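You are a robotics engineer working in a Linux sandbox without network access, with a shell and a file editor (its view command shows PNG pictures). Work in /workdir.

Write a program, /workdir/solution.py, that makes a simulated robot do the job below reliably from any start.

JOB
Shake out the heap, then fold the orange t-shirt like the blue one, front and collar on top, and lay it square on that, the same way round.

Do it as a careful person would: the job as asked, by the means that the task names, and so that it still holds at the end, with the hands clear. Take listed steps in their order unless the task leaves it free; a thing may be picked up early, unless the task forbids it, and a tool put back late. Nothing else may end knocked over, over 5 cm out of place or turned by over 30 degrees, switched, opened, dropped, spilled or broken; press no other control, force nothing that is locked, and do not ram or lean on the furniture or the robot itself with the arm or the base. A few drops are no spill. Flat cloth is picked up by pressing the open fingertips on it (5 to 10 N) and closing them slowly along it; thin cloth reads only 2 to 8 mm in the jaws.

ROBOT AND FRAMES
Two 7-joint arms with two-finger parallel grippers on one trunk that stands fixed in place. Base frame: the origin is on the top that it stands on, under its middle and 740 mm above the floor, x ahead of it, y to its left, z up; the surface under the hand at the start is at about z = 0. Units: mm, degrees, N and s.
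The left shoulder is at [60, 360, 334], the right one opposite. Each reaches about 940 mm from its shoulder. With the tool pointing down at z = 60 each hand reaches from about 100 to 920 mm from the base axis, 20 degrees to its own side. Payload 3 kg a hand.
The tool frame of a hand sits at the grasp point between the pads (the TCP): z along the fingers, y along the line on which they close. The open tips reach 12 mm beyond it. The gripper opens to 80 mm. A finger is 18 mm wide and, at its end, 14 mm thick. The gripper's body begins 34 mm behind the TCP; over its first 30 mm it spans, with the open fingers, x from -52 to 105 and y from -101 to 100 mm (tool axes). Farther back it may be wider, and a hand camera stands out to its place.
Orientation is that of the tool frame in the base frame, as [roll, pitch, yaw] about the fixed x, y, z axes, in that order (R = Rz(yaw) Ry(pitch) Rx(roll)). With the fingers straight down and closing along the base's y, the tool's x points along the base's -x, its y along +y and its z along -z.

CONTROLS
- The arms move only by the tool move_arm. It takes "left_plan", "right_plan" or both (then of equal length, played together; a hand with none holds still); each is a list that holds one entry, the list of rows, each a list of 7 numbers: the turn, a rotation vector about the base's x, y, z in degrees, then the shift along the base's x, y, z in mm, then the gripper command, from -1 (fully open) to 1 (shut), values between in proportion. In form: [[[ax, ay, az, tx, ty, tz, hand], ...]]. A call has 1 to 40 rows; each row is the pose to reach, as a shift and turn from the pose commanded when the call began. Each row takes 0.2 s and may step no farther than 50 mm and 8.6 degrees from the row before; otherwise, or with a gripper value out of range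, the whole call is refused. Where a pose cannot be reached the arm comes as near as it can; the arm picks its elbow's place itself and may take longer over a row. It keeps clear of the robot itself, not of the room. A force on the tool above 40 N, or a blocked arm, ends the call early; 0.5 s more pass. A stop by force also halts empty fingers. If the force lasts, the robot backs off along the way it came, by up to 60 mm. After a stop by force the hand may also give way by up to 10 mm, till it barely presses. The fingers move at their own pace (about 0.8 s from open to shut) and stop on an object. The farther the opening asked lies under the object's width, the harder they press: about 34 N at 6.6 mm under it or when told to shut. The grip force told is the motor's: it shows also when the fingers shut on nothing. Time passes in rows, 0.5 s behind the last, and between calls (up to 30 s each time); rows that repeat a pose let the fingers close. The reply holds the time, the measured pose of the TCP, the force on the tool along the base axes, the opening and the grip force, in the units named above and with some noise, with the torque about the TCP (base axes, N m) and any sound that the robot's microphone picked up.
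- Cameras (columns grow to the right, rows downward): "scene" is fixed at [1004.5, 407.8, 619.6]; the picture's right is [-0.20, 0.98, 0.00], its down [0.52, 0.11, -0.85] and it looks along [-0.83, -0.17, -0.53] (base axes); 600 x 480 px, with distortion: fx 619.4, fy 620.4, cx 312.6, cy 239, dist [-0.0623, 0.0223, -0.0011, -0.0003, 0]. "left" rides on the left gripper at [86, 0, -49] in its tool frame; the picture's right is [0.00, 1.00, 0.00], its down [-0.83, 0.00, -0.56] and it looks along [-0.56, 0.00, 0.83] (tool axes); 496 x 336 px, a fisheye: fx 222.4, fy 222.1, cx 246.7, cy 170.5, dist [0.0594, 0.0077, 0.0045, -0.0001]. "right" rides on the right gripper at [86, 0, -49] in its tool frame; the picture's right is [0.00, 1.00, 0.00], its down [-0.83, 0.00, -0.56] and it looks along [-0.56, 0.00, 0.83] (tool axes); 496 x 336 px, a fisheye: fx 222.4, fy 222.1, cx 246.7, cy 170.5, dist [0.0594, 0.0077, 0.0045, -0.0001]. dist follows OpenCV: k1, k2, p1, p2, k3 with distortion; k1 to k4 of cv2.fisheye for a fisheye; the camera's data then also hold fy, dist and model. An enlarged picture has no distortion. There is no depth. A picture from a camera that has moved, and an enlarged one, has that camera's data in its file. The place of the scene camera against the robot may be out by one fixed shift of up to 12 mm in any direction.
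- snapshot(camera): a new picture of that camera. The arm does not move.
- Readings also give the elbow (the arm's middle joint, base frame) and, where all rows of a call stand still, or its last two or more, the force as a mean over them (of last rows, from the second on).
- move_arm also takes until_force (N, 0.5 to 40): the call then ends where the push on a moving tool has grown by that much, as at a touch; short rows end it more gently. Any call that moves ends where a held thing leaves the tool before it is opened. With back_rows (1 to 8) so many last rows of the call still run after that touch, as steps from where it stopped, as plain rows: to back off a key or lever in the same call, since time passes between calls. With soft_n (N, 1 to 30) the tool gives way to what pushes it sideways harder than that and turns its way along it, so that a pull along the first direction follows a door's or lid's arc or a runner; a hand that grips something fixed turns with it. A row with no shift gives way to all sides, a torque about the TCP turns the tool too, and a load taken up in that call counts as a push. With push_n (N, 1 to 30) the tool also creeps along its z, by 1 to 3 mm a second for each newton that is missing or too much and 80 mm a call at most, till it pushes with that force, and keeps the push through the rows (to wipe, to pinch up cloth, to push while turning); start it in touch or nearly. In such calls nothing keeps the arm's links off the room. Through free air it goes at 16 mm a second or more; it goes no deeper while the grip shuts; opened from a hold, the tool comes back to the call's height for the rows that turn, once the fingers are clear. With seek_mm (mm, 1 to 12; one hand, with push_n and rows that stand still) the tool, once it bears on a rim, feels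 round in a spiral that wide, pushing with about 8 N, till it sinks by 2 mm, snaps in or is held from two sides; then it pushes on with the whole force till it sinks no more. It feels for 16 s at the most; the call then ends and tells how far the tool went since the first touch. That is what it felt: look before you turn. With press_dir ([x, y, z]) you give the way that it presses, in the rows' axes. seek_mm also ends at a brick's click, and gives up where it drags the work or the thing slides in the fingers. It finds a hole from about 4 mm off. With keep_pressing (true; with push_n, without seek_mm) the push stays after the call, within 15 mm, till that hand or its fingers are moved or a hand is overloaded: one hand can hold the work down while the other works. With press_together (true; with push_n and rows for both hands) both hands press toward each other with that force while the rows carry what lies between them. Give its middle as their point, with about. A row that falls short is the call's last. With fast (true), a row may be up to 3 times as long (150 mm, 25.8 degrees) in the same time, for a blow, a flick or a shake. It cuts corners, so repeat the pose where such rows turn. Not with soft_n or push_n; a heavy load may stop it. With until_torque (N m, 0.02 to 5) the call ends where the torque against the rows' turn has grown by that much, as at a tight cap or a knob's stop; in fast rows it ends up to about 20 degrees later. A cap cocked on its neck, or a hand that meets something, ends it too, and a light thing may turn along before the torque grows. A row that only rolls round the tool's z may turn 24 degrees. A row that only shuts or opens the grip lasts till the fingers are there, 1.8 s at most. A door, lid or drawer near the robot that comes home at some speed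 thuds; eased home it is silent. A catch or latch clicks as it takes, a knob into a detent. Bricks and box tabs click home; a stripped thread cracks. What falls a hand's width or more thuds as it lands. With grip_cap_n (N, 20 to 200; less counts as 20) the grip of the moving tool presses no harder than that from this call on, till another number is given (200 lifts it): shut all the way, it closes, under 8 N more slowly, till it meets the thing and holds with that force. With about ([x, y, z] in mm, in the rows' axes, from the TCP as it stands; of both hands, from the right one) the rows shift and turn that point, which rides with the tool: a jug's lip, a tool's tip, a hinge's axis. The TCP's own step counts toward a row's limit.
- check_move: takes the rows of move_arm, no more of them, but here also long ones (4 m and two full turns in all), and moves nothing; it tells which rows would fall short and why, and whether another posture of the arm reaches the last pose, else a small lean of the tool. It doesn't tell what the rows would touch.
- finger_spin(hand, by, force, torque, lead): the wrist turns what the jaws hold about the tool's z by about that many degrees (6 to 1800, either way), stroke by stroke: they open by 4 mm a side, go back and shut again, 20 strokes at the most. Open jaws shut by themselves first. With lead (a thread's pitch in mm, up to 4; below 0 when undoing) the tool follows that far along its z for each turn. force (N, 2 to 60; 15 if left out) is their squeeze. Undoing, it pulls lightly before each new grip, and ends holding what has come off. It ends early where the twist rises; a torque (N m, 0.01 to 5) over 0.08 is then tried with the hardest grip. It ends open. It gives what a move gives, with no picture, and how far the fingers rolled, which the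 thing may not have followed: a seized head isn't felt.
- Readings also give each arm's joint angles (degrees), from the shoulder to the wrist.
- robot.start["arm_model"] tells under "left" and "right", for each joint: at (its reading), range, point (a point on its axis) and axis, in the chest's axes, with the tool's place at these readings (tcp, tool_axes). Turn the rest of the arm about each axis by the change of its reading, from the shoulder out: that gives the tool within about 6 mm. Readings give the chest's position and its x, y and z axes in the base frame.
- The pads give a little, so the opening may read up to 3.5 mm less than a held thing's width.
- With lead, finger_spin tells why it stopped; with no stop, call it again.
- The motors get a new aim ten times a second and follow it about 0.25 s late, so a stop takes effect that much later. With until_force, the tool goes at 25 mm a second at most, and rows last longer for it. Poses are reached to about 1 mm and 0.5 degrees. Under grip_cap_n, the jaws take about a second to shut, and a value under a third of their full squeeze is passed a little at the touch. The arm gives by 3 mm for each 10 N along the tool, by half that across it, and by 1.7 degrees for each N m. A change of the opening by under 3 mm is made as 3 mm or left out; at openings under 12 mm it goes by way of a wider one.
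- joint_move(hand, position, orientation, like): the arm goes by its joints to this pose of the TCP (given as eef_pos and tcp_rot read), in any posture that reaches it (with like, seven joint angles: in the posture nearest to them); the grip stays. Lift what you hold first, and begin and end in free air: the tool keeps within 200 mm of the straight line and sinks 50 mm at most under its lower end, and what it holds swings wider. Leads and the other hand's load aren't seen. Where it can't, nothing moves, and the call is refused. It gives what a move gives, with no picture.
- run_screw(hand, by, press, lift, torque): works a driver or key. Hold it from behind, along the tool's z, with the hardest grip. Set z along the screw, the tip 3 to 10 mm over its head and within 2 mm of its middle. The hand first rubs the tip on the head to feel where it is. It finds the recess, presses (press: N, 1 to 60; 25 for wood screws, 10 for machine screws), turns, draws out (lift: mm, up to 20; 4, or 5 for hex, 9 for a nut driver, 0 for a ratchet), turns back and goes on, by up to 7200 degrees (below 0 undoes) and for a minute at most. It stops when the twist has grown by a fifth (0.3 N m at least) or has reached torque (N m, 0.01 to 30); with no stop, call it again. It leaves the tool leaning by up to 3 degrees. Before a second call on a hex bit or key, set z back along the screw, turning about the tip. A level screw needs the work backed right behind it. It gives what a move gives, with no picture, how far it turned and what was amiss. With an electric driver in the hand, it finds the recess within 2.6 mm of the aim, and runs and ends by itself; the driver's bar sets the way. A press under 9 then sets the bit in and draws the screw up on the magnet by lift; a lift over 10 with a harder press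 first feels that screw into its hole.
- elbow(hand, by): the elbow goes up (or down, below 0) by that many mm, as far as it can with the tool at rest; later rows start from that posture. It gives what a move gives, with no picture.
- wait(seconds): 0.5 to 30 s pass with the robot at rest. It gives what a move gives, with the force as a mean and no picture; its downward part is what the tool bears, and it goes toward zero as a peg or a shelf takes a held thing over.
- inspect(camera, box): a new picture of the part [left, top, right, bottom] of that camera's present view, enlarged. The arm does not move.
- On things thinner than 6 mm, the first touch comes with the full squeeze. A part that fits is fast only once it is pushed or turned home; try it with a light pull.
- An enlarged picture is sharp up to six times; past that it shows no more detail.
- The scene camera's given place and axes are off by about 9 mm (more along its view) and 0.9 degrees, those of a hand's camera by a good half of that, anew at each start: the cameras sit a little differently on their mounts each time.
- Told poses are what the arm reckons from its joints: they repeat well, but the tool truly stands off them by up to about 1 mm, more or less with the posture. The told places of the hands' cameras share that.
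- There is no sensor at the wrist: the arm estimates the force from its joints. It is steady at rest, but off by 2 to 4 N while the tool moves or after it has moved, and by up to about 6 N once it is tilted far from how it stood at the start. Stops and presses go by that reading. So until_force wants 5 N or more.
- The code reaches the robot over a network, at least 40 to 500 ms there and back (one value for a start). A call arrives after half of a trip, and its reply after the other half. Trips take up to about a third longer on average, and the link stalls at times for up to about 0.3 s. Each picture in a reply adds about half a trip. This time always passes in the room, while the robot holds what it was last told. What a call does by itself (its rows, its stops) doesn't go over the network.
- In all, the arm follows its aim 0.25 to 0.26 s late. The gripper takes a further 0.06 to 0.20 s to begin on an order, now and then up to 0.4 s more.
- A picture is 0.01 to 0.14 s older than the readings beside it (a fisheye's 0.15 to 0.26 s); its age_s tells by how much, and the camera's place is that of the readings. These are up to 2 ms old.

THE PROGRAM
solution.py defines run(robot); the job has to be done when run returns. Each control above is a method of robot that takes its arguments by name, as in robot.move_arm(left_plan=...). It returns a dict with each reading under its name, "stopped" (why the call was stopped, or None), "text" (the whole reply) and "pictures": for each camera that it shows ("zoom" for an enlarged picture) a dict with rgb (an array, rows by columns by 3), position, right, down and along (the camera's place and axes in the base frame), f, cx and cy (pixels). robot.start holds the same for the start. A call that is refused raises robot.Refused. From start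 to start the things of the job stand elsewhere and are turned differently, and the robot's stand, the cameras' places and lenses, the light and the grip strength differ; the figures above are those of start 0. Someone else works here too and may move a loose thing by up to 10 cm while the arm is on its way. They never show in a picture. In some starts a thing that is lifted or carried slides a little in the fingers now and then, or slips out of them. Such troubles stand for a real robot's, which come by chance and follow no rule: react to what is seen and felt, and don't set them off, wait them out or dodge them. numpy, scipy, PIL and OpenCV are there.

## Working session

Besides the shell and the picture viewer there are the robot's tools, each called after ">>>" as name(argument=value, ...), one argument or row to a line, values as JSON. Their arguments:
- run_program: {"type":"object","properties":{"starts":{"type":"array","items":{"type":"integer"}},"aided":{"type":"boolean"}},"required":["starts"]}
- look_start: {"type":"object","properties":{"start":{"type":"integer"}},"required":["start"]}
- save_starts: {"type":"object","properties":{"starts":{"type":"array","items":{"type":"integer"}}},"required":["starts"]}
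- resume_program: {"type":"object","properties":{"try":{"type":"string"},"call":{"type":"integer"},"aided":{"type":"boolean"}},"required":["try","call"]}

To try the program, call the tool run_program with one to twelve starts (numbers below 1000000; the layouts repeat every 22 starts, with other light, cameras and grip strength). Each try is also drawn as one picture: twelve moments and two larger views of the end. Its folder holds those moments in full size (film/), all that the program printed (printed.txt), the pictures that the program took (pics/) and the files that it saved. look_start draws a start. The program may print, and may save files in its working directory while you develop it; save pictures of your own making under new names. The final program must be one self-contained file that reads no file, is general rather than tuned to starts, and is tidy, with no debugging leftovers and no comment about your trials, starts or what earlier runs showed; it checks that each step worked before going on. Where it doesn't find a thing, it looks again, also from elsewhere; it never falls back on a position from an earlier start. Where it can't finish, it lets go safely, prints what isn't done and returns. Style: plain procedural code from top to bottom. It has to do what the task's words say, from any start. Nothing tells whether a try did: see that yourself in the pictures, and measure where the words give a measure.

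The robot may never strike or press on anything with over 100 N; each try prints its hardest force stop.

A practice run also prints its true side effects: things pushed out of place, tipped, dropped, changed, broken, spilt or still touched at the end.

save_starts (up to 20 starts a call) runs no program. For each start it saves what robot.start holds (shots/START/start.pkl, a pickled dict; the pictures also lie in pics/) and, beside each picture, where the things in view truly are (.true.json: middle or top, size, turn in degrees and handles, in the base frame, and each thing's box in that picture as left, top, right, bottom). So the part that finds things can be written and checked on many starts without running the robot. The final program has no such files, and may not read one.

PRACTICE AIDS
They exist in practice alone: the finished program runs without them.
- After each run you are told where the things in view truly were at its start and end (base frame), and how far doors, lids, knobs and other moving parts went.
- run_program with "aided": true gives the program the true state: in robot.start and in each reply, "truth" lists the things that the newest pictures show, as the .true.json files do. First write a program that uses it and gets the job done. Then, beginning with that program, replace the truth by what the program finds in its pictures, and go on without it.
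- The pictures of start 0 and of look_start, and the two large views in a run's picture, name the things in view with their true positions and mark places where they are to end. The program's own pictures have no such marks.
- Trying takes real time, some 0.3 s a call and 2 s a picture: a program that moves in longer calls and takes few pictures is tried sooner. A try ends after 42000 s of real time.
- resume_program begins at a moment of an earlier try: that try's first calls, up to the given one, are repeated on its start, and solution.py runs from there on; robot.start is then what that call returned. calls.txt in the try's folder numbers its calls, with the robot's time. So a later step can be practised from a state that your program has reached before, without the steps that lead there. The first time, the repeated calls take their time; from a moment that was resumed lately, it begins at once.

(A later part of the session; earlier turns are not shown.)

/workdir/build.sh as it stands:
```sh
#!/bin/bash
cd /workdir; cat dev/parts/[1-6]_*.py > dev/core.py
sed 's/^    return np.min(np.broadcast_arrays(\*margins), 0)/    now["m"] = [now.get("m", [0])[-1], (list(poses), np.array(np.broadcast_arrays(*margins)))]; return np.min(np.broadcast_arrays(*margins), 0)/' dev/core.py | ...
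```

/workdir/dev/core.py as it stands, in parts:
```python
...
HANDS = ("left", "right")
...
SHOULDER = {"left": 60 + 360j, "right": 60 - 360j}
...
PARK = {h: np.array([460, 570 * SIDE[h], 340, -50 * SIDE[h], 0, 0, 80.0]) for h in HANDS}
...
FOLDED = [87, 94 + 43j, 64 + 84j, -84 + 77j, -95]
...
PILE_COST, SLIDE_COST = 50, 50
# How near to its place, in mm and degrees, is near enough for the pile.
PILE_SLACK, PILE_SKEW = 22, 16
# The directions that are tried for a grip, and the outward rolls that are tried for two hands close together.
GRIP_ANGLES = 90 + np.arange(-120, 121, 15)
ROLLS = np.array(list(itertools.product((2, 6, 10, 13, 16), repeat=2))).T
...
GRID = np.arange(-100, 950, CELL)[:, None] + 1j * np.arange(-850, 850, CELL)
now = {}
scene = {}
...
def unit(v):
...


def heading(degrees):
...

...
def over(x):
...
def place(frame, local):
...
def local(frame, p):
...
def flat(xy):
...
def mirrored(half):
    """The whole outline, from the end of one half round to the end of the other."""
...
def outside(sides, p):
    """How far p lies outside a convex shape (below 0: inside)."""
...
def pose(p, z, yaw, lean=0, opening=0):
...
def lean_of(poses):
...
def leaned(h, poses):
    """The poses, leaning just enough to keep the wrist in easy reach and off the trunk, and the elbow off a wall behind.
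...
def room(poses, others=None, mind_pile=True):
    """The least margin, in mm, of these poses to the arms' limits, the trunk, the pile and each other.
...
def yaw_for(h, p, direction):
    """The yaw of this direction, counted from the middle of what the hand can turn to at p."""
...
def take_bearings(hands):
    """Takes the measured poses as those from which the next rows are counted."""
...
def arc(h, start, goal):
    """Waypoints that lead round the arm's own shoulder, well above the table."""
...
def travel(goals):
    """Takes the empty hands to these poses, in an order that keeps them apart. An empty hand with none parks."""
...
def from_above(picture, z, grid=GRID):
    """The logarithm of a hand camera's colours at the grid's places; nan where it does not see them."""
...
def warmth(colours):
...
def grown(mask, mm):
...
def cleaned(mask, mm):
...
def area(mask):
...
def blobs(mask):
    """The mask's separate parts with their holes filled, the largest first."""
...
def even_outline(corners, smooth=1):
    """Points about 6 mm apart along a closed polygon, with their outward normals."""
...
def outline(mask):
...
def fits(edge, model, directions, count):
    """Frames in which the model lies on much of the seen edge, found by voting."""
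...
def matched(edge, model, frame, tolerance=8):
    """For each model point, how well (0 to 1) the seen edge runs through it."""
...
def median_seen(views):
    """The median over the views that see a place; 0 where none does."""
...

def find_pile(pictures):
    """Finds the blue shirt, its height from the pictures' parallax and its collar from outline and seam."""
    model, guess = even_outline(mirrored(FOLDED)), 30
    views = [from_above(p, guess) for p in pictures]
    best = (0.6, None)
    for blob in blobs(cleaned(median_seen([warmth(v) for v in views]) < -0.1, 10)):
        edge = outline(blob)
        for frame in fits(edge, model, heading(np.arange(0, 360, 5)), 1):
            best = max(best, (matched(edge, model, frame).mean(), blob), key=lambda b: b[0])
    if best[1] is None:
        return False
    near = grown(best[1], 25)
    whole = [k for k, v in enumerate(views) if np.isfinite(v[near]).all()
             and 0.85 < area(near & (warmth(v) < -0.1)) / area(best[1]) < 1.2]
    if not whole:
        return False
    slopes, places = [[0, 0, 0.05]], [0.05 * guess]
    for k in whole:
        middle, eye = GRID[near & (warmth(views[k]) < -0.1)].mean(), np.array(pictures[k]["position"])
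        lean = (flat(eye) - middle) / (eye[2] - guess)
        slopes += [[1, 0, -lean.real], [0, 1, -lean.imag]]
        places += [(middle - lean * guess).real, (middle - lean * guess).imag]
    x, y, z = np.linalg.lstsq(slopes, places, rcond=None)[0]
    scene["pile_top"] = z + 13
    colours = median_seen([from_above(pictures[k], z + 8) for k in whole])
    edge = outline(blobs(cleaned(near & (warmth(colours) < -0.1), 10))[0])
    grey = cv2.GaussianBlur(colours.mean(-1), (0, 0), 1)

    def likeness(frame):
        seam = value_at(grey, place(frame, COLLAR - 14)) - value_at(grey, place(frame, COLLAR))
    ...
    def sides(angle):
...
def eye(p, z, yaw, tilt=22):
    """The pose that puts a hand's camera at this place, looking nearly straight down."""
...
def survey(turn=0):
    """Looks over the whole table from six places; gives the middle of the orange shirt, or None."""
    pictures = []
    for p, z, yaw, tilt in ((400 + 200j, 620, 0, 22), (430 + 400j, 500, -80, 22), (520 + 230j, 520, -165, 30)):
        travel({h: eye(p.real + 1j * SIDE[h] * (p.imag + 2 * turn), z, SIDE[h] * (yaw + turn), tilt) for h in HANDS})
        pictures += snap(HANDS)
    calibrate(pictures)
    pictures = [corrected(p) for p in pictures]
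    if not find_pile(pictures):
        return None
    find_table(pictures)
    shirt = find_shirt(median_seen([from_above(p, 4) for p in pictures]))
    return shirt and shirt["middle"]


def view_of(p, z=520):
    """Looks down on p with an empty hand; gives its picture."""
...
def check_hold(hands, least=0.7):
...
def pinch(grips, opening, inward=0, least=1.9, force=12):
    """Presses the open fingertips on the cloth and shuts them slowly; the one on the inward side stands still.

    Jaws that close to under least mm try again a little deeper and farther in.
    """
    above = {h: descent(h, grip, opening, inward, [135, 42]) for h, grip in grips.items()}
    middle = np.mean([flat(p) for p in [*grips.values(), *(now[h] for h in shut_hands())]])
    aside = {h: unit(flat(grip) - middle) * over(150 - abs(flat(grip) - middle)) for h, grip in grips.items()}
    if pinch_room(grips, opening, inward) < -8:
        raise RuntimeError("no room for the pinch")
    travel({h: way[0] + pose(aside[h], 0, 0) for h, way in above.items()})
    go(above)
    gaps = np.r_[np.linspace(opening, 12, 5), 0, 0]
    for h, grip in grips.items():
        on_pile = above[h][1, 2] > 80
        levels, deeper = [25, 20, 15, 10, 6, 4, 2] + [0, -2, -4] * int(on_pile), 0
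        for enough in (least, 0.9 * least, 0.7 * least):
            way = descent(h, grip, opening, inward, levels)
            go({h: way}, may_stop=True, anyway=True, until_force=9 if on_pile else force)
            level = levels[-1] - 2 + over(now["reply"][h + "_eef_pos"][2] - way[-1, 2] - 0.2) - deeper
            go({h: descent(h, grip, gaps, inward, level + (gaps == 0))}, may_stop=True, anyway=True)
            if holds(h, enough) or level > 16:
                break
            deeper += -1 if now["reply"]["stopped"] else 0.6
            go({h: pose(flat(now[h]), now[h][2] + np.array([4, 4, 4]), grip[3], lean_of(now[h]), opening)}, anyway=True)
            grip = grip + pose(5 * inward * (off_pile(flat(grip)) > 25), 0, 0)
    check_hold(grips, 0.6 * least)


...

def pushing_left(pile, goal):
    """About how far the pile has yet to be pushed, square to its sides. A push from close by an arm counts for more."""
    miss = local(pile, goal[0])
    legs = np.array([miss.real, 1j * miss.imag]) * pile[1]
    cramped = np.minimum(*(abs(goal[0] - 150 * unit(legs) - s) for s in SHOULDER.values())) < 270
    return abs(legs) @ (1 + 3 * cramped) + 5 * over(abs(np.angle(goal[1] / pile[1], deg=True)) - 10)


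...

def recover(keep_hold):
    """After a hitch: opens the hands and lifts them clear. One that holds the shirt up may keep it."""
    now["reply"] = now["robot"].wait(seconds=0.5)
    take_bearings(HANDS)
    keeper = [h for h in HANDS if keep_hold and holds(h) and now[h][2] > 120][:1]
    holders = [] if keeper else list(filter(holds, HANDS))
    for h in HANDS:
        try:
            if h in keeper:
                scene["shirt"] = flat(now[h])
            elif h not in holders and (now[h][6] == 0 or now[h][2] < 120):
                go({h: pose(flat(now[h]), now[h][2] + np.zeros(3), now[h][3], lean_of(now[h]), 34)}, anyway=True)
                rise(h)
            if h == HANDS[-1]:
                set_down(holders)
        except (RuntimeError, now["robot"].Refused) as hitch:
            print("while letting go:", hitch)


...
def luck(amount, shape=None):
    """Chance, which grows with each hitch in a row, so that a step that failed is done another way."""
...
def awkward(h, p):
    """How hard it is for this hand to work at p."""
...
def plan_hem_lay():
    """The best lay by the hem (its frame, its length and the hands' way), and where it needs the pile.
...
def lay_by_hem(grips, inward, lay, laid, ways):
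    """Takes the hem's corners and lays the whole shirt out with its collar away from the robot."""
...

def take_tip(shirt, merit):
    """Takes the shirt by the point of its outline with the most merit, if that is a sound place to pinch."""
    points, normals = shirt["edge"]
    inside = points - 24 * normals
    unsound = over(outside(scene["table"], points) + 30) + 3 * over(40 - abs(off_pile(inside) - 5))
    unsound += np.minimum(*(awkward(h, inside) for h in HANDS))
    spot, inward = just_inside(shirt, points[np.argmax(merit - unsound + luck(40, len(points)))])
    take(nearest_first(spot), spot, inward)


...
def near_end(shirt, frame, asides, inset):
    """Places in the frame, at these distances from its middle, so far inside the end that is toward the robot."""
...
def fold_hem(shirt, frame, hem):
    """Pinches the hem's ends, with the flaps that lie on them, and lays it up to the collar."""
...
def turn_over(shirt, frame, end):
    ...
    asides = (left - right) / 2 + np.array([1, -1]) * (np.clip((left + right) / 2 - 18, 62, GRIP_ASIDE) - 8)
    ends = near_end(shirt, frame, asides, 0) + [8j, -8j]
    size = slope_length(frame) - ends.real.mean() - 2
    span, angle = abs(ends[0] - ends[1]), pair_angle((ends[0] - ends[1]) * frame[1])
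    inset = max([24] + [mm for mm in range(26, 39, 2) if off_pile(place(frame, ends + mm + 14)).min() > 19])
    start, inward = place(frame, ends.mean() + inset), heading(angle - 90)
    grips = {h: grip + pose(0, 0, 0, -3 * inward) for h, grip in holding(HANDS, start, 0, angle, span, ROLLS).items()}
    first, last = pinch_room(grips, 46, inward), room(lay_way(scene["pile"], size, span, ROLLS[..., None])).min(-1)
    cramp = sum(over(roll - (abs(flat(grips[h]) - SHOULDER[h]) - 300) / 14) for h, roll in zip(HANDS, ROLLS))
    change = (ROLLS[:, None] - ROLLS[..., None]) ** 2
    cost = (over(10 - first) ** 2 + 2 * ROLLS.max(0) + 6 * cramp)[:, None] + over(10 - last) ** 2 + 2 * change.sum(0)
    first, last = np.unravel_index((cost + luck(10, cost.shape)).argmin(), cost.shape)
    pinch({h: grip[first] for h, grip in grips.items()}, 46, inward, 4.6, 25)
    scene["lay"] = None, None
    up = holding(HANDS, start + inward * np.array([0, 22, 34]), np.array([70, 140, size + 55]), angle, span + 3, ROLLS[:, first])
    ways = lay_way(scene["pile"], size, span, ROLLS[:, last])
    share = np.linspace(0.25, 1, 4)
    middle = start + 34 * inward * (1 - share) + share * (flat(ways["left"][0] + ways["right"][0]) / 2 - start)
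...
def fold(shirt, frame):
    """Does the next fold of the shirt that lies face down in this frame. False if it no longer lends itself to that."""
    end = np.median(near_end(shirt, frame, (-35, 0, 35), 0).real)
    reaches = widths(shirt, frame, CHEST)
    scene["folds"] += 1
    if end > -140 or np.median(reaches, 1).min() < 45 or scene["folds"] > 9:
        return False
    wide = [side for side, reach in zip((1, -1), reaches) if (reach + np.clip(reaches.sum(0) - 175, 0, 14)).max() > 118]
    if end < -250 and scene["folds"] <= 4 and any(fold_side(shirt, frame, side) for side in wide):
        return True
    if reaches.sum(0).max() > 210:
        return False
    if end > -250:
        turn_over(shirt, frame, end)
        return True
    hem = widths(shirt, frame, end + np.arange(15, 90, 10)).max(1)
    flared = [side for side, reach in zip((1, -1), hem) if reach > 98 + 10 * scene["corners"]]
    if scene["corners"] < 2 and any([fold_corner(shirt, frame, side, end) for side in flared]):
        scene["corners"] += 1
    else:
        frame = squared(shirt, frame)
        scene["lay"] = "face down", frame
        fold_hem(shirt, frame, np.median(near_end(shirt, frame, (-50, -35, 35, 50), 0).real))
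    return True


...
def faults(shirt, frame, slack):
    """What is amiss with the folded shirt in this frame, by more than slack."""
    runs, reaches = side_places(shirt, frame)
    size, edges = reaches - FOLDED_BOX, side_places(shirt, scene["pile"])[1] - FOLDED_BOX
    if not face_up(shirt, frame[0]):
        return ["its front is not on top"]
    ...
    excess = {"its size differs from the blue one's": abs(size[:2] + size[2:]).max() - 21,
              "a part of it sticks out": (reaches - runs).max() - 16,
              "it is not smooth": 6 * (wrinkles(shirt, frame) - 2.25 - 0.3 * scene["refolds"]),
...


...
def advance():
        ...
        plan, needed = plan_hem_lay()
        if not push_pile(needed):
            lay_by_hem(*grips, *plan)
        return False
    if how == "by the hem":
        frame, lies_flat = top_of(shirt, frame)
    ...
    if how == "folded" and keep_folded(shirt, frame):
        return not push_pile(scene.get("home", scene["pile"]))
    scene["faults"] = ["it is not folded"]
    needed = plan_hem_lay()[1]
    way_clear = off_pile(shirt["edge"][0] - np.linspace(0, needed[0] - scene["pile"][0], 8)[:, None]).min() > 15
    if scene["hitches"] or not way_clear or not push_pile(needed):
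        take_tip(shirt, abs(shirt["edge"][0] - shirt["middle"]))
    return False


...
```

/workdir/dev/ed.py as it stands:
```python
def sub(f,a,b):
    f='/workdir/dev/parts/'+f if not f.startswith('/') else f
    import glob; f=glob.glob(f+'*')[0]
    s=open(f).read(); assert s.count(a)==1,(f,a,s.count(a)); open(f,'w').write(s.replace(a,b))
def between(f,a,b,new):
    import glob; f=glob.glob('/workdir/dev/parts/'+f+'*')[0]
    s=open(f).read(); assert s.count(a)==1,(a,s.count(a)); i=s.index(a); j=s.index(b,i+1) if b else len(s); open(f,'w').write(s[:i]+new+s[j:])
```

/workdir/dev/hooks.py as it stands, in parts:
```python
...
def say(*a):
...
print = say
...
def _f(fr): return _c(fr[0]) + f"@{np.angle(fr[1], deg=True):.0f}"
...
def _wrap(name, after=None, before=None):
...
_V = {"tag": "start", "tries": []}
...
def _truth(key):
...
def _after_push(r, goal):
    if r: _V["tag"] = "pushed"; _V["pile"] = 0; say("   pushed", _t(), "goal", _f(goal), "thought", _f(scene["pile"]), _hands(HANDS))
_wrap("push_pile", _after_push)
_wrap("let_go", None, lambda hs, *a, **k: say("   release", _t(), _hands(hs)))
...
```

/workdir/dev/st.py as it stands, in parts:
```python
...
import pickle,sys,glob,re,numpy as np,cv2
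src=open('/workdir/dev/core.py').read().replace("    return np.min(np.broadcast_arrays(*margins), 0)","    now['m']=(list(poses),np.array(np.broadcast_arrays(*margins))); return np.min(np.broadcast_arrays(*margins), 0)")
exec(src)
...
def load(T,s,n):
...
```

```bash
cd /workdir; cat > /tmp/e.py <<'E'
import sys; sys.path.insert(0,'/workdir/dev')
from ed import *
between('3_','def find_pile(pictures):','    if not whole:','''def blue_patch(pictures):
    """The blue patch whose outline is most like a folded shirt's, or None."""
    model, best = even_outline(mirrored(FOLDED)), (0.6, None)
    for blob in blobs(cleaned(median_seen([warmth(from_above(p, PILE_GUESS)) for p in pictures]) < -0.1, 10)):
        edge = outline(blob)
        for frame in fits(edge, model, heading(np.arange(0, 360, 5)), 1):
            best = max(best, (matched(edge, model, frame).mean(), blob), key=lambda b: b[0])
    return best[1]


def find_pile(pictures, patch):
    """Finds the blue shirt at this patch: its height from the pictures' parallax and its collar from outline and seam."""
    model, near = even_outline(mirrored(FOLDED)), grown(patch, 25)
    views = [from_above(p, PILE_GUESS) for p in pictures]
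    whole = [k for k, v in enumerate(views) if np.isfinite(v[near]).all()
             and 0.85 < area(near & (warmth(v) < -0.1)) / area(patch) < 1.2]
''')
sub('3_','[0.05 * guess]','[0.05 * PILE_GUESS]')
sub('3_','(eye[2] - guess)','(eye[2] - PILE_GUESS)')
sub('3_','[(middle - lean * guess).real, (middle - lean * guess).imag]','[(middle - lean * PILE_GUESS).real, (middle - lean * PILE_GUESS).imag]')
sub('3_','''    if not find_pile(pictures):
''','''    patch = blue_patch(pictures)
    if patch is None or not find_pile(pictures + [view_of(GRID[patch].mean())], patch):
''')
sub('3_','from six places; gives','from six places, and down on the pile; gives')
sub('1_','''# How near to its place, in mm and degrees, is near enough for the pile.
PILE_SLACK, PILE_SKEW = 22, 16
''','''# At what height the pile is first looked for, and how near to its place, in mm and degrees, is near enough.
PILE_GUESS, PILE_SLACK, PILE_SKEW = 30, 22, 16
''')
between('4_','def pushing_left(','def recover(','''def pile_at(goal):
    miss, askew = goal[0] - scene["pile"][0], np.angle(goal[1] / scene["pile"][1], deg=True)
    return abs(miss) <= PILE_SLACK and abs(askew) <= PILE_SKEW


def draw_pile(goal):
    """Slides the bare pile to this frame, with open fingertips pressed on its top."""
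    pile, share, choices = scene["pile"], np.r_[0, 0, np.linspace(0, 1, 6)], []
    turn, z = share * np.angle(goal[1] / pile[1], deg=True), scene["pile_top"] + np.r_[130, 32, [12] * 6]
    frames = pile[0] + share * (goal[0] - pile[0]), pile[1] * heading(turn)
    spot, direction, roll = (a.reshape(-1, 1) for a in np.meshgrid(np.r_[0, 40 * 1j ** np.arange(0, 4, 0.5)],
                                                                   heading(np.arange(0, 360, 30)), (0, 12, 22)))
    p = place(frames, spot)
    for h in HANDS:
        yaw = yaw_for(h, p[:, [4]], direction) + turn
        ways = pose(p, z, yaw, roll * heading(yaw), 80)
        cost = 3 * abs(lean_of(leaned(h, ways) - ways))[:, 2:].max(1) + (abs(spot) / 4 + roll / 3)[:, 0]
        cost += 2 * over(20 - room({h: ways}, mind_pile=False).min(1)) + abs(p - SHOULDER[h]).max(1) / 100 + luck(10, len(p))
        choices.append((cost.min(), h, ways[cost.argmin()]))
    _, h, way = min(choices, key=lambda c: c[0])
    travel({h: way[0]})
    scene.setdefault("home", pile)
    go({h: way[1]})
    go({h: way[2] - pose(0, 8, 0)}, 4, may_stop=True, anyway=True, until_force=6)
    way[:, 2] = now[h][2]
    go({h: way[3:]}, 12, may_stop=True, anyway=True, push_n=6)
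    scene["pile"], stopped = (goal[0] + flat(now[h] - way[-1]), goal[1]), now["reply"]["stopped"]
    take_bearings([h])
    go({h: now[h] + pose(0, np.array([30, 120]), 0)}, anyway=True)
    follow_pile([view_of(scene["pile"][0])])
    if stopped:
        raise RuntimeError(stopped)


def pushing_left(pile, goal):
    """About how far the pile has yet to be pushed, square to its sides. A push from close by an arm counts for more."""
    miss = local(pile, goal[0])
    legs = np.array([miss.real, 1j * miss.imag]) * pile[1]
    cramped = np.minimum(*(abs(goal[0] - 150 * unit(legs) - s) for s in SHOULDER.values())) < 270
    return abs(legs) @ (1 + 3 * cramped) + 5 * over(abs(np.angle(goal[1] / pile[1], deg=True)) - 10)


def push_pile(goal):
    """Slides the pile, with the folded shirt on it, toward this frame by one push of open fingers, low against a side.

    The hand leans back, so that only its fingertips touch, and steers the pile along an arc.
    """
    pile, choices = scene["pile"], []
    miss, askew = local(pile, goal[0]), np.angle(goal[1] / pile[1], deg=True)
    share, z = np.r_[0, 0, 0, np.linspace(0, 1, 4)], np.r_[140, 40, [18] * 5]
    postures = (1, 22, 0), (1, 30, 15), (-1, 14, 40)
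    for ahead, steer, h, (facing, lean, cost) in itertools.product(1j ** np.arange(4), (0, -7, 7, -14, 14), HANDS, postures):
        far = max((miss / ahead).real / np.ceil(abs(miss) / 210 + 0.01), min(4 * (abs(askew) - 10), 80), 25)
        turn = share * np.clip(askew + steer, -far / 5, far / 5)
        middle, back = place(pile, ahead * far * share * heading(turn / 2)), -ahead * pile[1] * heading(turn)
        after = middle[-1], pile[1] * heading(turn[-1])
        gain = pushing_left(pile, goal) - pushing_left(after, goal)
        if gain <= 0 and abs(askew) <= PILE_SKEW:
            continue
        yaw = yaw_for(h, pile[0] + 120 * back[0], facing * back[0]) + turn
        behind = 103 + 9 * abs(ahead.real) + np.array([35, 25, 25, 0, 0, 0, 0])
        way = pose(middle + back * behind, z, yaw, lean * back, 80)
        spare = min(room({h: way}, mind_pile=False).min(), 25)
        cost += awkward(h, flat(way) + 6 * lean_of(way)).max() / 3 + abs(pile[0] - SHOULDER[h]) / 100 + abs(steer)
        cost += 3.5 * abs(lean_of(leaned(h, way) - way))[1:].max()
        cost += 2 * over(outside(scene["table"], middle[-1]) + 85) - (0.6 + 120 / far) * gain + luck(15)
        if spare > -12:
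            choices.append((spare - 5 * over(-spare) - cost, h, way, after, back[-1]))
    if not choices:
        raise RuntimeError("no room to push the pile")
    _, h, way, after, back = max(choices, key=lambda c: c[0])
    travel({h: way[0]})
    go({h: way[1]}, anyway=True)
    go({h: way[2:]}, 12, may_stop=True, anyway=True)
    scene["pile"], stopped = (after[0] + flat(now[h] - way[-1]), after[1]), now["reply"]["stopped"]
    scene["shirt"] = scene["pile"][0]
    go({h: now[h] + pose(back * np.array([25, 45]), np.array([0, 120]), 0)}, anyway=True)
    if stopped:
        raise RuntimeError(stopped)


''')
sub('6_','''        if not push_pile(needed):
            lay_by_hem(*grips, *plan)
        return False
''','''        return lay_by_hem(*grips, *plan) if pile_at(needed) else draw_pile(needed)
''')
sub('6_','''        return not push_pile(scene.get("home", scene["pile"]))
''','''        return "home" not in scene or pile_at(scene["home"]) or push_pile(scene["home"])
''')
sub('6_','''    if scene["hitches"] or not way_clear or not push_pile(needed):
        take_tip(shirt, abs(shirt["edge"][0] - shirt["middle"]))
    return False
''','''    if way_clear and not pile_at(needed) and not scene["hitches"]:
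        return draw_pile(needed)
    return take_tip(shirt)
''')
sub('5_','''def take_tip(shirt, merit):
    """Takes the shirt by the point of its outline with the most merit, if that is a sound place to pinch."""''','''def take_tip(shirt):
    """Takes the shirt by the outermost point of its outline that is a sound place to pinch."""''')
sub('5_','np.argmax(merit - unsound','np.argmax(abs(points - shirt["middle"]) - unsound')
sub('4_','for enough in (least, 0.9 * least, 0.7 * least):','for enough in (least, 0.9 * least, 0.78 * least):')
sub('4_','''    check_hold(grips, 0.6 * least)
''','''        check_hold([h], 0.78 * least)
''')
sub('6_','''        fold_hem(shirt, frame, np.median(near_end(shirt, frame, (-50, -35, 35, 50), 0).real))
''','''        hem = near_end(shirt, frame, (-58, -35, 35, 58), 0).real
        fold_hem(shirt, frame, min(hem.max(), np.median(hem) + 18) + 10 * scene["hitches"])
''')
sub('6_','''    cramp = sum(over(roll - (abs(flat(grips[h]) - SHOULDER[h]) - 300) / 14) for h, roll in zip(HANDS, ROLLS))
''','''    easy = [(abs(flat(grips[h]) - SHOULDER[h]) - 300) / 14 - 5 * scene["hitches"] for h in HANDS]
    cramp = over(ROLLS - easy).sum(0) * (1 + 2 * scene["hitches"])
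''')
sub('6_','(reaches - runs).max() - 16','(reaches - runs).max() - 15')
sub('/workdir/dev/hooks.py','''    if r: _V["tag"] = "pushed"''','''    _V["tag"] = "pushed"''')
sub('/workdir/dev/hooks.py','''_wrap("push_pile", _after_push)''','''_wrap("push_pile", _after_push); _wrap("draw_pile", _after_push)''')
E
python /tmp/e.py; cat > dev/xp.py <<'E'

def _rep(tag, hs=HANDS):
    R = now["reply"]
    for h in hs: say("   ", tag, R["stopped"] and R["stopped"][:70], h[0], now[h][:6].round().astype(int).tolist(), "z", R[h + "_eef_pos"][2], "q", np.round(R[h + "_joint angles"]).astype(int).tolist(), "F", R[h + "_wrist_force"])
def _where(tag):
    b, y = _truth("blue"), _truth("yellow")
    if b and y: say(tag, b[0]["centre"], b[0].get("yaw"), "yellow rel", np.round((flat(np.array(y[0]["centre"])) - flat(np.array(b[0]["centre"]))) / heading(b[0].get("yaw"))), y[0].get("yaw") - b[0].get("yaw"), "seen", _f(scene["pile"]))
    else: say(tag, [t["centre"] for t in b + y], "seen", _f(scene["pile"]))
_plain = go
def go(ways, speed=45, **k):
    _plain(ways, speed, **k)
    if speed <= 12: _rep("slow", ways)
def advance():
    scene["shirt"] = survey()
    _where("START")
    try:
        for n in range(3):
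            goal = plan_hem_lay()[1]
            if pile_at(goal): break
            draw_pile(goal); _where("DRAWN")
        for n in range(7):
            if "home" not in scene or pile_at(scene["home"]): break
            push_pile(scene["home"]); follow_pile([view_of(scene["pile"][0])]); _where("PUSHED")
    except RuntimeError as e: say("ERR", e)
    return True
E
./build.sh dev/xp.py; cat > dev/t29.py <<'E'
# draw there, noisy pushes back
exec(open('/workdir/dev/st.py').read())
import time
SC=pickle.load(open('/workdir/dev/scenes_all.pkl','rb'))
follow_pile=view_of=go=travel=take_bearings=lambda *a,**k: None
now['dice']=np.random.default_rng(0); now['reply']={'stopped':None}; R=np.random.default_rng(1)
def go(ways,speed=45,**k):
    for h,w in ways.items():
        if speed==12: out.append(f"{h[0]}{w[0][3]:.0f}/{abs(lean_of(w[0])):.0f}+{abs(lean_of(leaned(h,w)-w)).max():.0f}:{room({h:w},mind_pile=False).min():.0f}")
        now[h]=np.array(w,ndmin=2)[-1]
for L in list(map(int,sys.argv[2:])) or sorted(SC):
  for rep in range(int(sys.argv[1])):
    now.update({h:PARK[h].copy() for h in HANDS})
    scene.clear(); scene.update(SC[L],lay=(None,None),hitches=0); P0=scene['pile']; out=[]
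    for n in range(4):
        g=plan_hem_lay()[1]
        if pile_at(g): break
        t=time.time(); draw_pile(g); out.append(f"{np.round(g[0])}@{np.angle(g[1],deg=True):.0f} {time.time()-t:.1f}s")
    for n in range(10):
        P=scene['pile']
        if pile_at(P0): break
        try: push_pile(P0)
        except RuntimeError as e: out.append('STUCK'); break
        Q=scene['pile']; d=abs(Q[0]-P[0]); k=np.sqrt(d/120)
        scene['pile']=Q[0]+k*6*complex(*R.normal(size=2)),P[1]*(Q[1]/P[1])**R.uniform(.6,1)*heading(3*k*R.normal())
    print(L,*out,'|',np.round(scene['pile'][0]-P0[0]),round(np.angle(scene['pile'][1]/P0[1],deg=True)))
E
python dev/t29.py 1; python dev/t29.py 5 1
```

```text
1531 dev/core.py
0 | 0j 0
1 r-60/22+0:42 (492-277j)@148 0.2s r58/22+0:240 r62/22+0:173 r73/22+0:160 r-17/22+0:233 r-16/22+0:187 STUCK | (-29+9j) 13
2 r1/12+0:119 (546-185j)@140 0.3s r140/22+0:175 l52/22+0:33 r49/22+0:173 | (1+2j) 3
3 l-4/0+0:186 (480+0j)@-140 0.2s r-50/22+0:113 l55/22+0:99 | (2-10j) -6
4 | 0j 0
5 | 0j 0
6 l-3/0+0:224 (525+0j)@-140 0.2s l40/22+0:127 | (-9-14j) -14
7 l-1/0+0:204 (525+0j)@-140 0.2s r-50/22+0:111 l42/22+0:127 | (4+2j) -2
8 l-2/0+0:240 (520+185j)@-140 0.2s l-50/14+0:152 | (-2-5j) -9
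9 l0/0+0:215 (512+142j)@-153 0.2s l27/22+0:187 r116/22+0:62 | (2+2j) -8
10 l-9/0+0:240 (583+144j)@-140 0.2s l-140/22+0:199 l-121/22+0:238 l-202/14+6:27 | (-4+1j) -4
11 | 0j 0
12 l-3/0+0:216 (512+142j)@-140 0.2s l40/22+0:135 | -12j -9
14 l-1/0+0:213 (585+0j)@-140 0.3s l40/22+0:118 r-54/22+0:120 | (6+4j) -3
15 l-0/0+0:234 (520+185j)@-140 0.3s l40/22+0:164 r132/22+0:58 | (1+1j) -10
17 r1/0+0:135 (546-185j)@140 0.3s r140/22+0:175 r58/22+0:147 r62/22+0:240 | (15+1j) 4
19 | 0j 0
1 r-60/22+0:42 (492-277j)@148 0.3s r58/22+0:240 r62/22+0:173 r73/22+0:160 r-17/22+0:233 r-16/22+0:187 STUCK | (-29+9j) 13
1 r-60/22+0:42 (492-277j)@148 0.3s r58/22+0:240 r73/22+0:195 r71/22+0:149 r-21/22+0:233 r-16/22+0:173 STUCK | (-27+21j) 13
1 r-60/22+0:42 (492-277j)@148 0.3s r58/22+0:240 r64/22+0:161 r70/22+0:137 r-20/22+0:234 | (6-2j) 9
1 r-60/22+0:42 (492-277j)@148 0.2s r58/22+0:240 r68/22+0:196 r68/22+0:167 r-17/22+0:240 | (-13-2j) 8
1 r-60/22+0:42 (492-277j)@148 0.2s r58/22+0:240 r70/22+0:175 r71/22+0:148 r-21/22+0:233 | (8+8j) 13
```

```bash
cd /workdir; cat > /tmp/e.py <<'E'
import sys; sys.path.insert(0,'/workdir/dev')
from ed import *
sub('4_','def pile_at(goal):','def pile_at(goal, ease=1):')
sub('4_','return abs(miss) <= PILE_SLACK and abs(askew) <= PILE_SKEW','return abs(miss) <= ease * PILE_SLACK and abs(askew) <= ease * PILE_SKEW')
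sub('4_','if gain <= 0 and abs(askew) <= PILE_SKEW:','if gain <= 0 and abs(askew) <= 1.5 * PILE_SKEW:')
sub('4_','''    if not choices:
        raise RuntimeError("no room to push the pile")''','''    if not choices and pile_at(goal, 1.5):
        return True
    if not choices:
        raise RuntimeError("no room to push the pile")''')
sub('4_','''and steers the pile along an arc.
''','''and steers the pile along an arc.
    True if the pile is nearly there and no push would bring it nearer.
''')
sub('/workdir/dev/xp.py','push_pile(scene["home"]); follow','''if push_pile(scene["home"]): break
            follow''')
sub('/workdir/dev/t29.py','try: push_pile(P0)','''try:
            if push_pile(P0): break''')
E
python /tmp/e.py; ./build.sh dev/xp.py; python dev/t29.py 4 1 10
```

```text
1534 dev/core.py
1 r-60/22+0:42 (492-277j)@148 0.3s r58/22+0:240 r62/22+0:173 r73/22+0:160 r-17/22+0:233 | (-5+1j) 17
1 r-60/22+0:42 (492-277j)@148 0.3s r58/22+0:240 r66/22+0:182 r73/22+0:163 r-19/22+0:240 | (3+5j) 5
1 r-60/22+0:42 (492-277j)@148 0.3s r58/22+0:240 r74/22+0:187 r73/22+0:157 r-20/22+0:234 | (-0+2j) 12
1 r-60/22+0:42 (492-277j)@148 0.3s r58/22+0:240 r67/22+0:189 r67/22+0:192 r-25/22+0:236 | 1j 9
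10 l-9/0+0:240 (583+144j)@-140 0.3s l-140/22+0:199 l-121/22+0:238 l-202/14+6:27 | (-4+1j) -4
10 l-9/0+0:240 (583+144j)@-140 0.3s l-140/22+0:199 l-123/22+0:236 l-26/22+15:34 | (8+6j) -7
10 l-9/0+0:240 (583+144j)@-140 0.3s l-140/22+0:199 l-36/22+9:36 l-117/22+0:235 | (-5+9j) -13
10 l-9/0+0:240 (583+144j)@-140 0.3s l-140/22+0:199 l-32/22+10:33 l-113/22+0:236 | (3+1j) -12
```

>>> run_program(
  starts=[1299,1300,1301,1305,1307,1315,1286,1291],
  aided=true,
)

```text
start 1299: the program ran to its end; ended at 62 s after 35 calls; force stops 1, the hardest at 40 N; side effects: toddler pile was pushed out of place; toddler pile was pushed out of place; picture: runs/072_start1299/film.png
truly, at the start (base frame, mm): orange t-shirt middle [390.0, -398.0, 33.0], its own corners (two of the hem, then the upper outer ends) [[303.0, -340.0, 3.0], [352.0, -414.0, 1.0], [372.0, -496.0, 4.0], [444.0, -313.0, 1.0]], the middle of its top edge [478.0, -447.0, 11.0], 23% lying open; folded blue t-shirt middle [181.0, -566.0, 30.0], turned 58.0 degrees; folded yellow t-shirt middle [171.0, -570.0, 10.0], turned 56.0 degrees
truly, at the end (base frame, mm): orange t-shirt middle [581.0, -203.0, 30.0], its own corners (two of the hem, then the upper outer ends) [[473.0, -169.0, 2.0], [545.0, -224.0, 1.0], [581.0, -303.0, 8.0], [595.0, -122.0, 1.0]], the middle of its top edge [675.0, -235.0, 12.0], 21% lying open; folded blue t-shirt middle [472.0, -296.0, 30.0], turned 61.0 degrees

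start 1300: the program ran to its end; ended at 93 s after 48 calls; force stops 1, the hardest at 41 N; side effects: none; picture: runs/072_start1300/film.png
truly, at the start (base frame, mm): orange t-shirt middle [556.0, -365.0, 33.0], its own corners (two of the hem, then the upper outer ends) [[458.0, -330.0, 3.0], [523.0, -391.0, 1.0], [562.0, -465.0, 4.0], [587.0, -270.0, 1.0]], the middle of its top edge [653.0, -393.0, 11.0], 23% lying open; folded blue t-shirt middle [311.0, -499.0, 30.0], turned 44.0 degrees; folded yellow t-shirt middle [303.0, -498.0, 10.0], turned 41.0 degrees
truly, at the end (base frame, mm): orange t-shirt middle [641.0, -304.0, 29.0], its own corners (two of the hem, then the upper outer ends) [[690.0, -196.0, 2.0], [613.0, -272.0, 1.0], [542.0, -383.0, 8.0], [711.0, -281.0, 1.0]], the middle of its top edge [643.0, -406.0, 11.0], 21% lying open; folded blue t-shirt middle [325.0, -513.0, 30.0], turned 47.0 degrees; folded yellow t-shirt middle [320.0, -513.0, 10.0], turned 45.0 degrees

start 1301: the program ran to its end; ended at 129 s after 60 calls; force stops 0; side effects: none; picture: runs/072_start1301/film.png
truly, at the start (base frame, mm): orange t-shirt middle [188.0, 156.0, 33.0], its own corners (two of the hem, then the upper outer ends) [[152.0, 58.0, 3.0], [213.0, 123.0, 1.0], [288.0, 161.0, 4.0], [93.0, 189.0, 1.0]], the middle of its top edge [216.0, 253.0, 11.0], 23% lying open; folded blue t-shirt middle [394.0, 12.0, 30.0], turned 151.0 degrees; folded yellow t-shirt middle [398.0, 2.0, 10.0], turned 148.0 degrees
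truly, at the end (base frame, mm): orange t-shirt middle [188.0, 156.0, 33.0], its own corners (two of the hem, then the upper outer ends) [[152.0, 58.0, 3.0], [213.0, 123.0, 1.0], [288.0, 161.0, 4.0], [93.0, 189.0, 1.0]], the middle of its top edge [216.0, 253.0, 11.0], 23% lying open; folded blue t-shirt middle [406.0, 18.0, 30.0], turned 143.0 degrees; folded yellow t-shirt middle [405.0, 11.0, 10.0], turned 141.0 degrees

start 1305: the program ran to its end; ended at 86 s after 45 calls; force stops 0; side effects: none; picture: runs/072_start1305/film.png
truly, at the start (base frame, mm): orange t-shirt middle [332.0, 256.0, 33.0], its own corners (two of the hem, then the upper outer ends) [[314.0, 153.0, 3.0], [362.0, 228.0, 1.0], [429.0, 279.0, 4.0], [232.0, 271.0, 1.0]], the middle of its top edge [342.0, 357.0, 11.0], 23% lying open; folded blue t-shirt middle [431.0, -3.0, 30.0], turned 133.0 degrees; folded yellow t-shirt middle [431.0, -10.0, 10.0], turned 131.0 degrees
truly, at the end (base frame, mm): orange t-shirt middle [332.0, 256.0, 33.0], its own corners (two of the hem, then the upper outer ends) [[314.0, 153.0, 3.0], [362.0, 228.0, 1.0], [429.0, 279.0, 4.0], [232.0, 271.0, 1.0]], the middle of its top edge [342.0, 357.0, 11.0], 23% lying open; folded blue t-shirt middle [437.0, 5.0, 30.0], turned 133.0 degrees; folded yellow t-shirt middle [435.0, -1.0, 10.0], turned 130.0 degrees

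start 1307: the program ran to its end; ended at 57 s after 27 calls; force stops 1, the hardest at 40 N; side effects: none; picture: runs/072_start1307/film.png
truly, at the start (base frame, mm): orange t-shirt middle [316.0, 286.0, 33.0], its own corners (two of the hem, then the upper outer ends) [[266.0, 194.0, 3.0], [336.0, 249.0, 1.0], [415.0, 276.0, 4.0], [227.0, 332.0, 1.0]], the middle of its top edge [358.0, 378.0, 11.0], 23% lying open; folded blue t-shirt middle [419.0, 40.0, 30.0], turned 118.0 degrees; folded yellow t-shirt middle [419.0, 36.0, 10.0], turned 115.0 degrees
truly, at the end (base frame, mm): orange t-shirt middle [316.0, 286.0, 33.0], its own corners (two of the hem, then the upper outer ends) [[266.0, 194.0, 3.0], [336.0, 249.0, 1.0], [415.0, 276.0, 4.0], [227.0, 332.0, 1.0]], the middle of its top edge [358.0, 378.0, 11.0], 23% lying open; folded blue t-shirt middle [447.0, 57.0, 30.0], turned 118.0 degrees; folded yellow t-shirt middle [444.0, 50.0, 10.0], turned 116.0 degrees

start 1315: the program ran to its end; ended at 74 s after 38 calls; force stops 1, the hardest at 40 N; side effects: toddler pile was pushed out of place; picture: runs/072_start1315/film.png
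truly, at the start (base frame, mm): orange t-shirt middle [537.0, -342.0, 33.0], its own corners (two of the hem, then the upper outer ends) [[450.0, -286.0, 3.0], [499.0, -360.0, 1.0], [520.0, -441.0, 4.0], [590.0, -257.0, 1.0]], the middle of its top edge [625.0, -391.0, 11.0], 23% lying open; folded blue t-shirt middle [363.0, -539.0, 30.0], turned 47.0 degrees; folded yellow t-shirt middle [354.0, -538.0, 10.0], turned 44.0 degrees
truly, at the end (base frame, mm): orange t-shirt middle [551.0, -297.0, 22.0], its own corners (two of the hem, then the upper outer ends) [[468.0, -216.0, 3.0], [508.0, -298.0, 1.0], [530.0, -369.0, 9.0], [598.0, -229.0, 1.0]], the middle of its top edge [630.0, -365.0, 11.0], 22% lying open; folded blue t-shirt middle [441.0, -386.0, 30.0], turned 46.0 degrees; folded yellow t-shirt middle [442.0, -400.0, 10.0], turned 42.0 degrees

start 1286: the program ran to its end; ended at 93 s after 48 calls; force stops 0; side effects: none; picture: runs/072_start1286/film.png
truly, at the start (base frame, mm): orange t-shirt middle [363.0, 434.0, 33.0], its own corners (two of the hem, then the upper outer ends) [[416.0, 344.0, 3.0], [404.0, 433.0, 1.0], [422.0, 515.0, 4.0], [277.0, 381.0, 1.0]], the middle of its top edge [305.0, 517.0, 11.0], 23% lying open; folded blue t-shirt middle [584.0, 299.0, 30.0], turned 175.0 degrees; folded yellow t-shirt middle [589.0, 294.0, 10.0], turned 172.0 degrees
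truly, at the end (base frame, mm): orange t-shirt middle [363.0, 434.0, 33.0], its own corners (two of the hem, then the upper outer ends) [[416.0, 344.0, 3.0], [404.0, 433.0, 1.0], [422.0, 515.0, 4.0], [277.0, 381.0, 1.0]], the middle of its top edge [305.0, 517.0, 11.0], 23% lying open; folded blue t-shirt middle [578.0, 286.0, 30.0], turned 166.0 degrees; folded yellow t-shirt middle [581.0, 285.0, 10.0], turned 165.0 degrees

start 1291: the program ran to its end; ended at 80 s after 43 calls; force stops 1, the hardest at 40 N; side effects: none; picture: runs/072_start1291/film.png
truly, at the start (base frame, mm): orange t-shirt middle [311.0, 314.0, 33.0], its own corners (two of the hem, then the upper outer ends) [[241.0, 237.0, 3.0], [321.0, 274.0, 1.0], [405.0, 282.0, 4.0], [235.0, 380.0, 1.0]], the middle of its top edge [373.0, 394.0, 11.0], 23% lying open; folded blue t-shirt middle [465.0, 72.0, 30.0], turned 132.0 degrees; folded yellow t-shirt middle [464.0, 65.0, 10.0], turned 129.0 degrees
truly, at the end (base frame, mm): orange t-shirt middle [311.0, 314.0, 33.0], its own corners (two of the hem, then the upper outer ends) [[241.0, 237.0, 3.0], [321.0, 274.0, 1.0], [405.0, 282.0, 4.0], [235.0, 380.0, 1.0]], the middle of its top edge [373.0, 394.0, 11.0], 23% lying open; folded blue t-shirt middle [467.0, 88.0, 30.0], turned 135.0 degrees; folded yellow t-shirt middle [466.0, 82.0, 10.0], turned 133.0 degrees
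```

```bash
cd /workdir; for d in runs/072_*; do echo == $d; grep -vE "^survey|^   pile|^Not done|pushed" $d/log.txt | cut -c1-210; done
```

```text
== runs/072_start1286
START [584.0, 299.0, 30.0] 175.0 yellow rel (-5+5j) -3.0 seen (583,297)@-96
    slow stopped in row 7 (left hand): the force on the tool changed by as much l [583, 298, 54, 0, 0, 0] z 54.1 q [7, 26, 0, 131, 0, 23, 6] F [0.5, 0.0, -1.3]
    slow None l [583, 144, 54, -44, 0, 0] z 49.3 q [12, 31, 9, 123, -11, 27, -14] F [-1.2, 4.7, 8.1]
DRAWN [605.0, 172.0, 30.0] 140.0 yellow rel (-3-5j) -2.0 seen (607,173)@-130
    slow None l [604, 138, 18, -114, -9, -20] z 17.9 q [45, 40, -19, 115, -18, 30, -68] F [-2.0, 0.1, 0.1]
PUSHED [652.0, 243.0, 30.0] 158.0 yellow rel (-3-1j) -2.0 seen (654,244)@-112
    slow None l [630, 160, 18, -107, -6, -21] z 18.9 q [37, 42, -15, 110, -21, 35, -63] F [-0.4, -1.0, -0.5]
PUSHED [663.0, 270.0, 30.0] 165.0 yellow rel (-3-1j) -2.0 seen (664,272)@-104
    slow None l [682, 269, 18, -193, 14, -3] z 18.0 q [4, 47, 5, 94, -6, 53, -181] F [2.4, -1.7, -1.0]
PUSHED [578.0, 286.0, 30.0] 166.0 yellow rel (-3+0j) -1.0 seen (579,287)@-104
end t=93 c=48 real=116
== runs/072_start1291
START [465.0, 72.0, 30.0] 132.0 yellow rel (-5+5j) -3.0 seen (464,75)@-138
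    slow stopped in row 8 (left hand): the force on the tool passed its limit a l [463, 75, 50, 0, 0, 0] z 49.9 q [34, 23, 1, 137, -1, 20, 36] F [-0.5, 1.0, 3.0]
    slow None l [520, 185, 50, -2, 0, 0] z 47.4 q [20, 24, 0, 137, 0, 19, 19] F [-2.2, -2.0, 4.5]
DRAWN [510.0, 153.0, 30.0] 131.0 yellow rel (-5+7j) -3.0 seen (510,156)@-139
    slow None l [527, 173, 18, 42, 16, 15] z 18.3 q [2, 33, 16, 126, 16, 35, 43] F [0.3, -0.2, 1.9]
PUSHED [450.0, 102.0, 30.0] 131.0 yellow rel (-5+5j) -3.0 seen (449,104)@-139
    slow None r [401, 157, 18, 132, -15, 16] z 18.2 q [69, 44, -10, 103, -20, 43, -53] F [-0.4, 0.3, 1.1]
PUSHED [467.0, 88.0, 30.0] 135.0 yellow rel (-4+5j) -2.0 seen (466,91)@-135
end t=80 c=43 real=135
== runs/072_start1299
START [181.0, -566.0, 30.0] 58.0 yellow rel (-9+6j) -2.0 seen (187,-562)@148
    slow stopped in row 7 (right hand): the force on the tool changed by as muc r [187, -562, 55, -60, 11, -19] z 55.0 q [-58, 2, 0, 169, 1, 31, 1] F [0.3, 0.0, -0.6]
    slow None r [492, -277, 55, -60, 11, -19] z 50.9 q [-19, 22, 24, 141, 22, 31, 45] F [-1.3, -1.4, 3.6]
DRAWN [[467.0, -302.0, 30.0]] seen (470,-300)@151
    slow stopped in row 8 (right hand): the force on the tool changed by as muc r [470, -300, 49, 0, 0, 0] z 49.1 q [8, 16, 1, 152, -1, 12, 9] F [-0.7, 1.0, 3.9]
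    slow stopped in row 4 (right hand): the force on the tool passed its limit  r [481, -289, 50, 0, 0, 0] z 49.6 q [9, 17, 1, 150, -1, 13, 10] F [-2.1, 0.0, 2.6]
ERR stopped in row 4 (right hand): the force on the tool passed its limit at 40 N (the readings are from after the stop); the commanded pose is now the measured one
end t=62 c=35 real=230
== runs/072_start1300
START [311.0, -499.0, 30.0] 44.0 yellow rel (-5+6j) -3.0 seen (313,-496)@133
    slow stopped in row 8 (right hand): the force on the tool passed its limit  r [314, -495, 50, 0, 12, 0] z 50.1 q [-39, 6, 9, 167, -21, 19, -9] F [-0.8, 0.9, 4.6]
    slow None r [546, -185, 50, 7, 12, 1] z 48.0 q [-5, 31, 23, 124, -15, 40, 22] F [-3.7, -4.1, 11.0]
DRAWN [538.0, -198.0, 30.0] 50.0 yellow rel (-9+6j) -2.0 seen (541,-200)@141
    slow None r [487, -264, 18, 57, 12, 19] z 18.7 q [36, 28, -18, 136, -9, 35, -31] F [0.9, 1.4, -0.2]
PUSHED [439.0, -347.0, 30.0] 61.0 yellow rel (-7+4j) -2.0 seen (440,-347)@151
    slow None r [397, -428, 18, 43, 16, 15] z 18.2 q [21, 20, -26, 154, -18, 23, -30] F [0.5, 2.5, -0.6]
PUSHED [334.0, -500.0, 30.0] 47.0 yellow rel (-3+4j) -2.0 seen (335,-500)@137
    slow None r [392, -447, 18, 43, 16, 15] z 18.4 q [-16, 18, 3, 152, -42, 29, -16] F [-0.2, 2.3, 0.1]
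PUSHED [325.0, -513.0, 30.0] 47.0 yellow rel (-3+4j) -2.0 seen (326,-514)@137
end t=92 c=48 real=296
== runs/072_start1301
START [394.0, 12.0, 30.0] 151.0 yellow rel (-8+7j) -3.0 seen (394,15)@-119
    slow stopped in row 8 (left hand): the force on the tool changed by as much l [394, 15, 52, 0, 0, 0] z 52.2 q [38, 22, 7, 140, -8, 19, 51] F [-0.1, -0.2, 1.3]
    slow None l [480, 0, 52, -21, 0, 0] z 48.7 q [30, 30, 10, 125, -11, 26, 28] F [-2.2, 0.2, 3.9]
DRAWN [442.0, 6.0, 30.0] 140.0 yellow rel (-4+7j) -2.0 seen (443,9)@-130
    slow stopped in row 8 (left hand): the force on the tool changed by as much l [443, 8, 52, 0, 0, 0] z 52.3 q [40, 26, 2, 132, -3, 22, 45] F [-0.6, -0.7, 1.4]
    slow None l [480, 0, 52, -10, 0, 0] z 49.8 q [36, 29, 4, 125, -4, 25, 34] F [-0.4, -1.2, 3.9]
DRAWN [456.0, 4.0, 30.0] 136.0 yellow rel (-1+9j) -2.0 seen (457,7)@-134
    slow stopped in row 8 (left hand): the force on the tool changed by as much l [457, 7, 50, 0, 0, 0] z 50.0 q [41, 27, 1, 130, -1, 23, 42] F [-0.2, -1.2, 0.9]
    slow None l [480, 0, 50, -6, 0, 0] z 49.1 q [38, 30, 2, 125, -2, 25, 36] F [-2.0, -1.5, 5.8]
DRAWN [467.0, 1.0, 30.0] 133.0 yellow rel (-2+8j) -2.0 seen (469,3)@-137
    slow None r [508, -17, 18, -35, 18, -13] z 17.3 q [14, 40, 20, 115, 12, 37, 55] F [-0.8, 0.8, -1.3]
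PUSHED [424.0, 41.0, 30.0] 144.0 yellow rel (-4+8j) -2.0 seen (423,44)@-126
    slow None l [466, 102, 18, 54, 13, 18] z 17.9 q [4, 31, 24, 135, 25, 23, 55] F [-0.3, -0.8, 1.9]
PUSHED [406.0, 18.0, 30.0] 143.0 yellow rel (-3+6j) -2.0 seen (407,21)@-127
end t=128 c=60 real=154
== runs/072_start1305
START [431.0, -3.0, 30.0] 133.0 yellow rel (-5+5j) -2.0 seen (432,-1)@-137
    slow stopped in row 8 (left hand): the force on the tool changed by as much l [431, -1, 50, 0, 0, 0] z 50.0 q [43, 26, 1, 133, -1, 22, 45] F [1.2, -0.2, -0.1]
    slow None l [525, 0, 50, -3, 0, 0] z 46.9 q [37, 34, 1, 118, -1, 29, 35] F [-4.5, 0.9, 6.5]
DRAWN [507.0, -4.0, 30.0] 131.0 yellow rel (-3+6j) -3.0 seen (508,-1)@-139
    slow None r [546, -39, 18, -47, 15, -16] z 17.9 q [11, 41, 18, 113, 16, 36, 60] F [0.4, -0.3, -0.8]
PUSHED [472.0, 36.0, 30.0] 133.0 yellow rel (-4+6j) -2.0 seen (474,39)@-137
    slow None l [513, 76, 18, 43, 16, 15] z 18.0 q [14, 35, 14, 122, 22, 34, 49] F [1.0, 1.5, -2.4]
PUSHED [437.0, 5.0, 30.0] 133.0 yellow rel (-3+6j) -3.0 seen (437,7)@-137
end t=86 c=45 real=101
== runs/072_start1307
START [419.0, 40.0, 30.0] 118.0 yellow rel (-4+2j) -3.0 seen (419,40)@-152
    slow stopped in row 8 (left hand): the force on the tool changed by as much l [419, 40, 52, 0, 0, 0] z 52.3 q [41, 22, 1, 140, -1, 19, 42] F [0.8, 0.4, 0.2]
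    slow stopped in row 7 (left hand): the force on the tool passed its limit a l [463, 71, 51, 0, 0, 0] z 50.6 q [35, 23, 0, 137, 0, 20, 36] F [-2.1, -0.7, 2.7]
ERR stopped in row 7 (left hand): the force on the tool passed its limit at 40 N (the readings are from after the stop); the commanded pose is now the measured one
end t=56 c=27 real=68
== runs/072_start1315
START [363.0, -539.0, 30.0] 47.0 yellow rel (-5+7j) -3.0 seen (365,-536)@136
    slow stopped in row 8 (right hand): the force on the tool passed its limit  r [365, -536, 50, 0, 0, 0] z 50.1 q [-31, 11, 1, 163, -1, 7, -29] F [0.0, -0.5, 1.9]
    slow None r [546, -185, 50, 4, 0, 0] z 47.5 q [17, 26, 3, 133, -4, 22, 19] F [-1.9, -6.1, 6.8]
DRAWN [[531.0, -218.0, 30.0]] seen (532,-220)@139
    slow None r [470, -183, 18, 147, -18, 12] z 18.4 q [67, 33, -42, 146, -44, -3, -71] F [-2.3, 1.5, -2.4]
   wrist off right [433.0, -159.0, 138.0, 147.0, -18.0, 12.0, 80.0] [80.9, 0.4, -51.9, 153.8, -52.2, 24.0, -70.3]
PUSHED [558.0, -245.0, 30.0] 55.0 yellow rel (-75-5j) -4.0 seen (559,-247)@145
    slow None r [522, -300, 29, 60, 9, 19] z 28.6 q [37, 30, -24, 133, -9, 33, -37] F [4.4, 7.1, 23.3]
ERR a hand fell short
end t=74 c=38 real=354
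```

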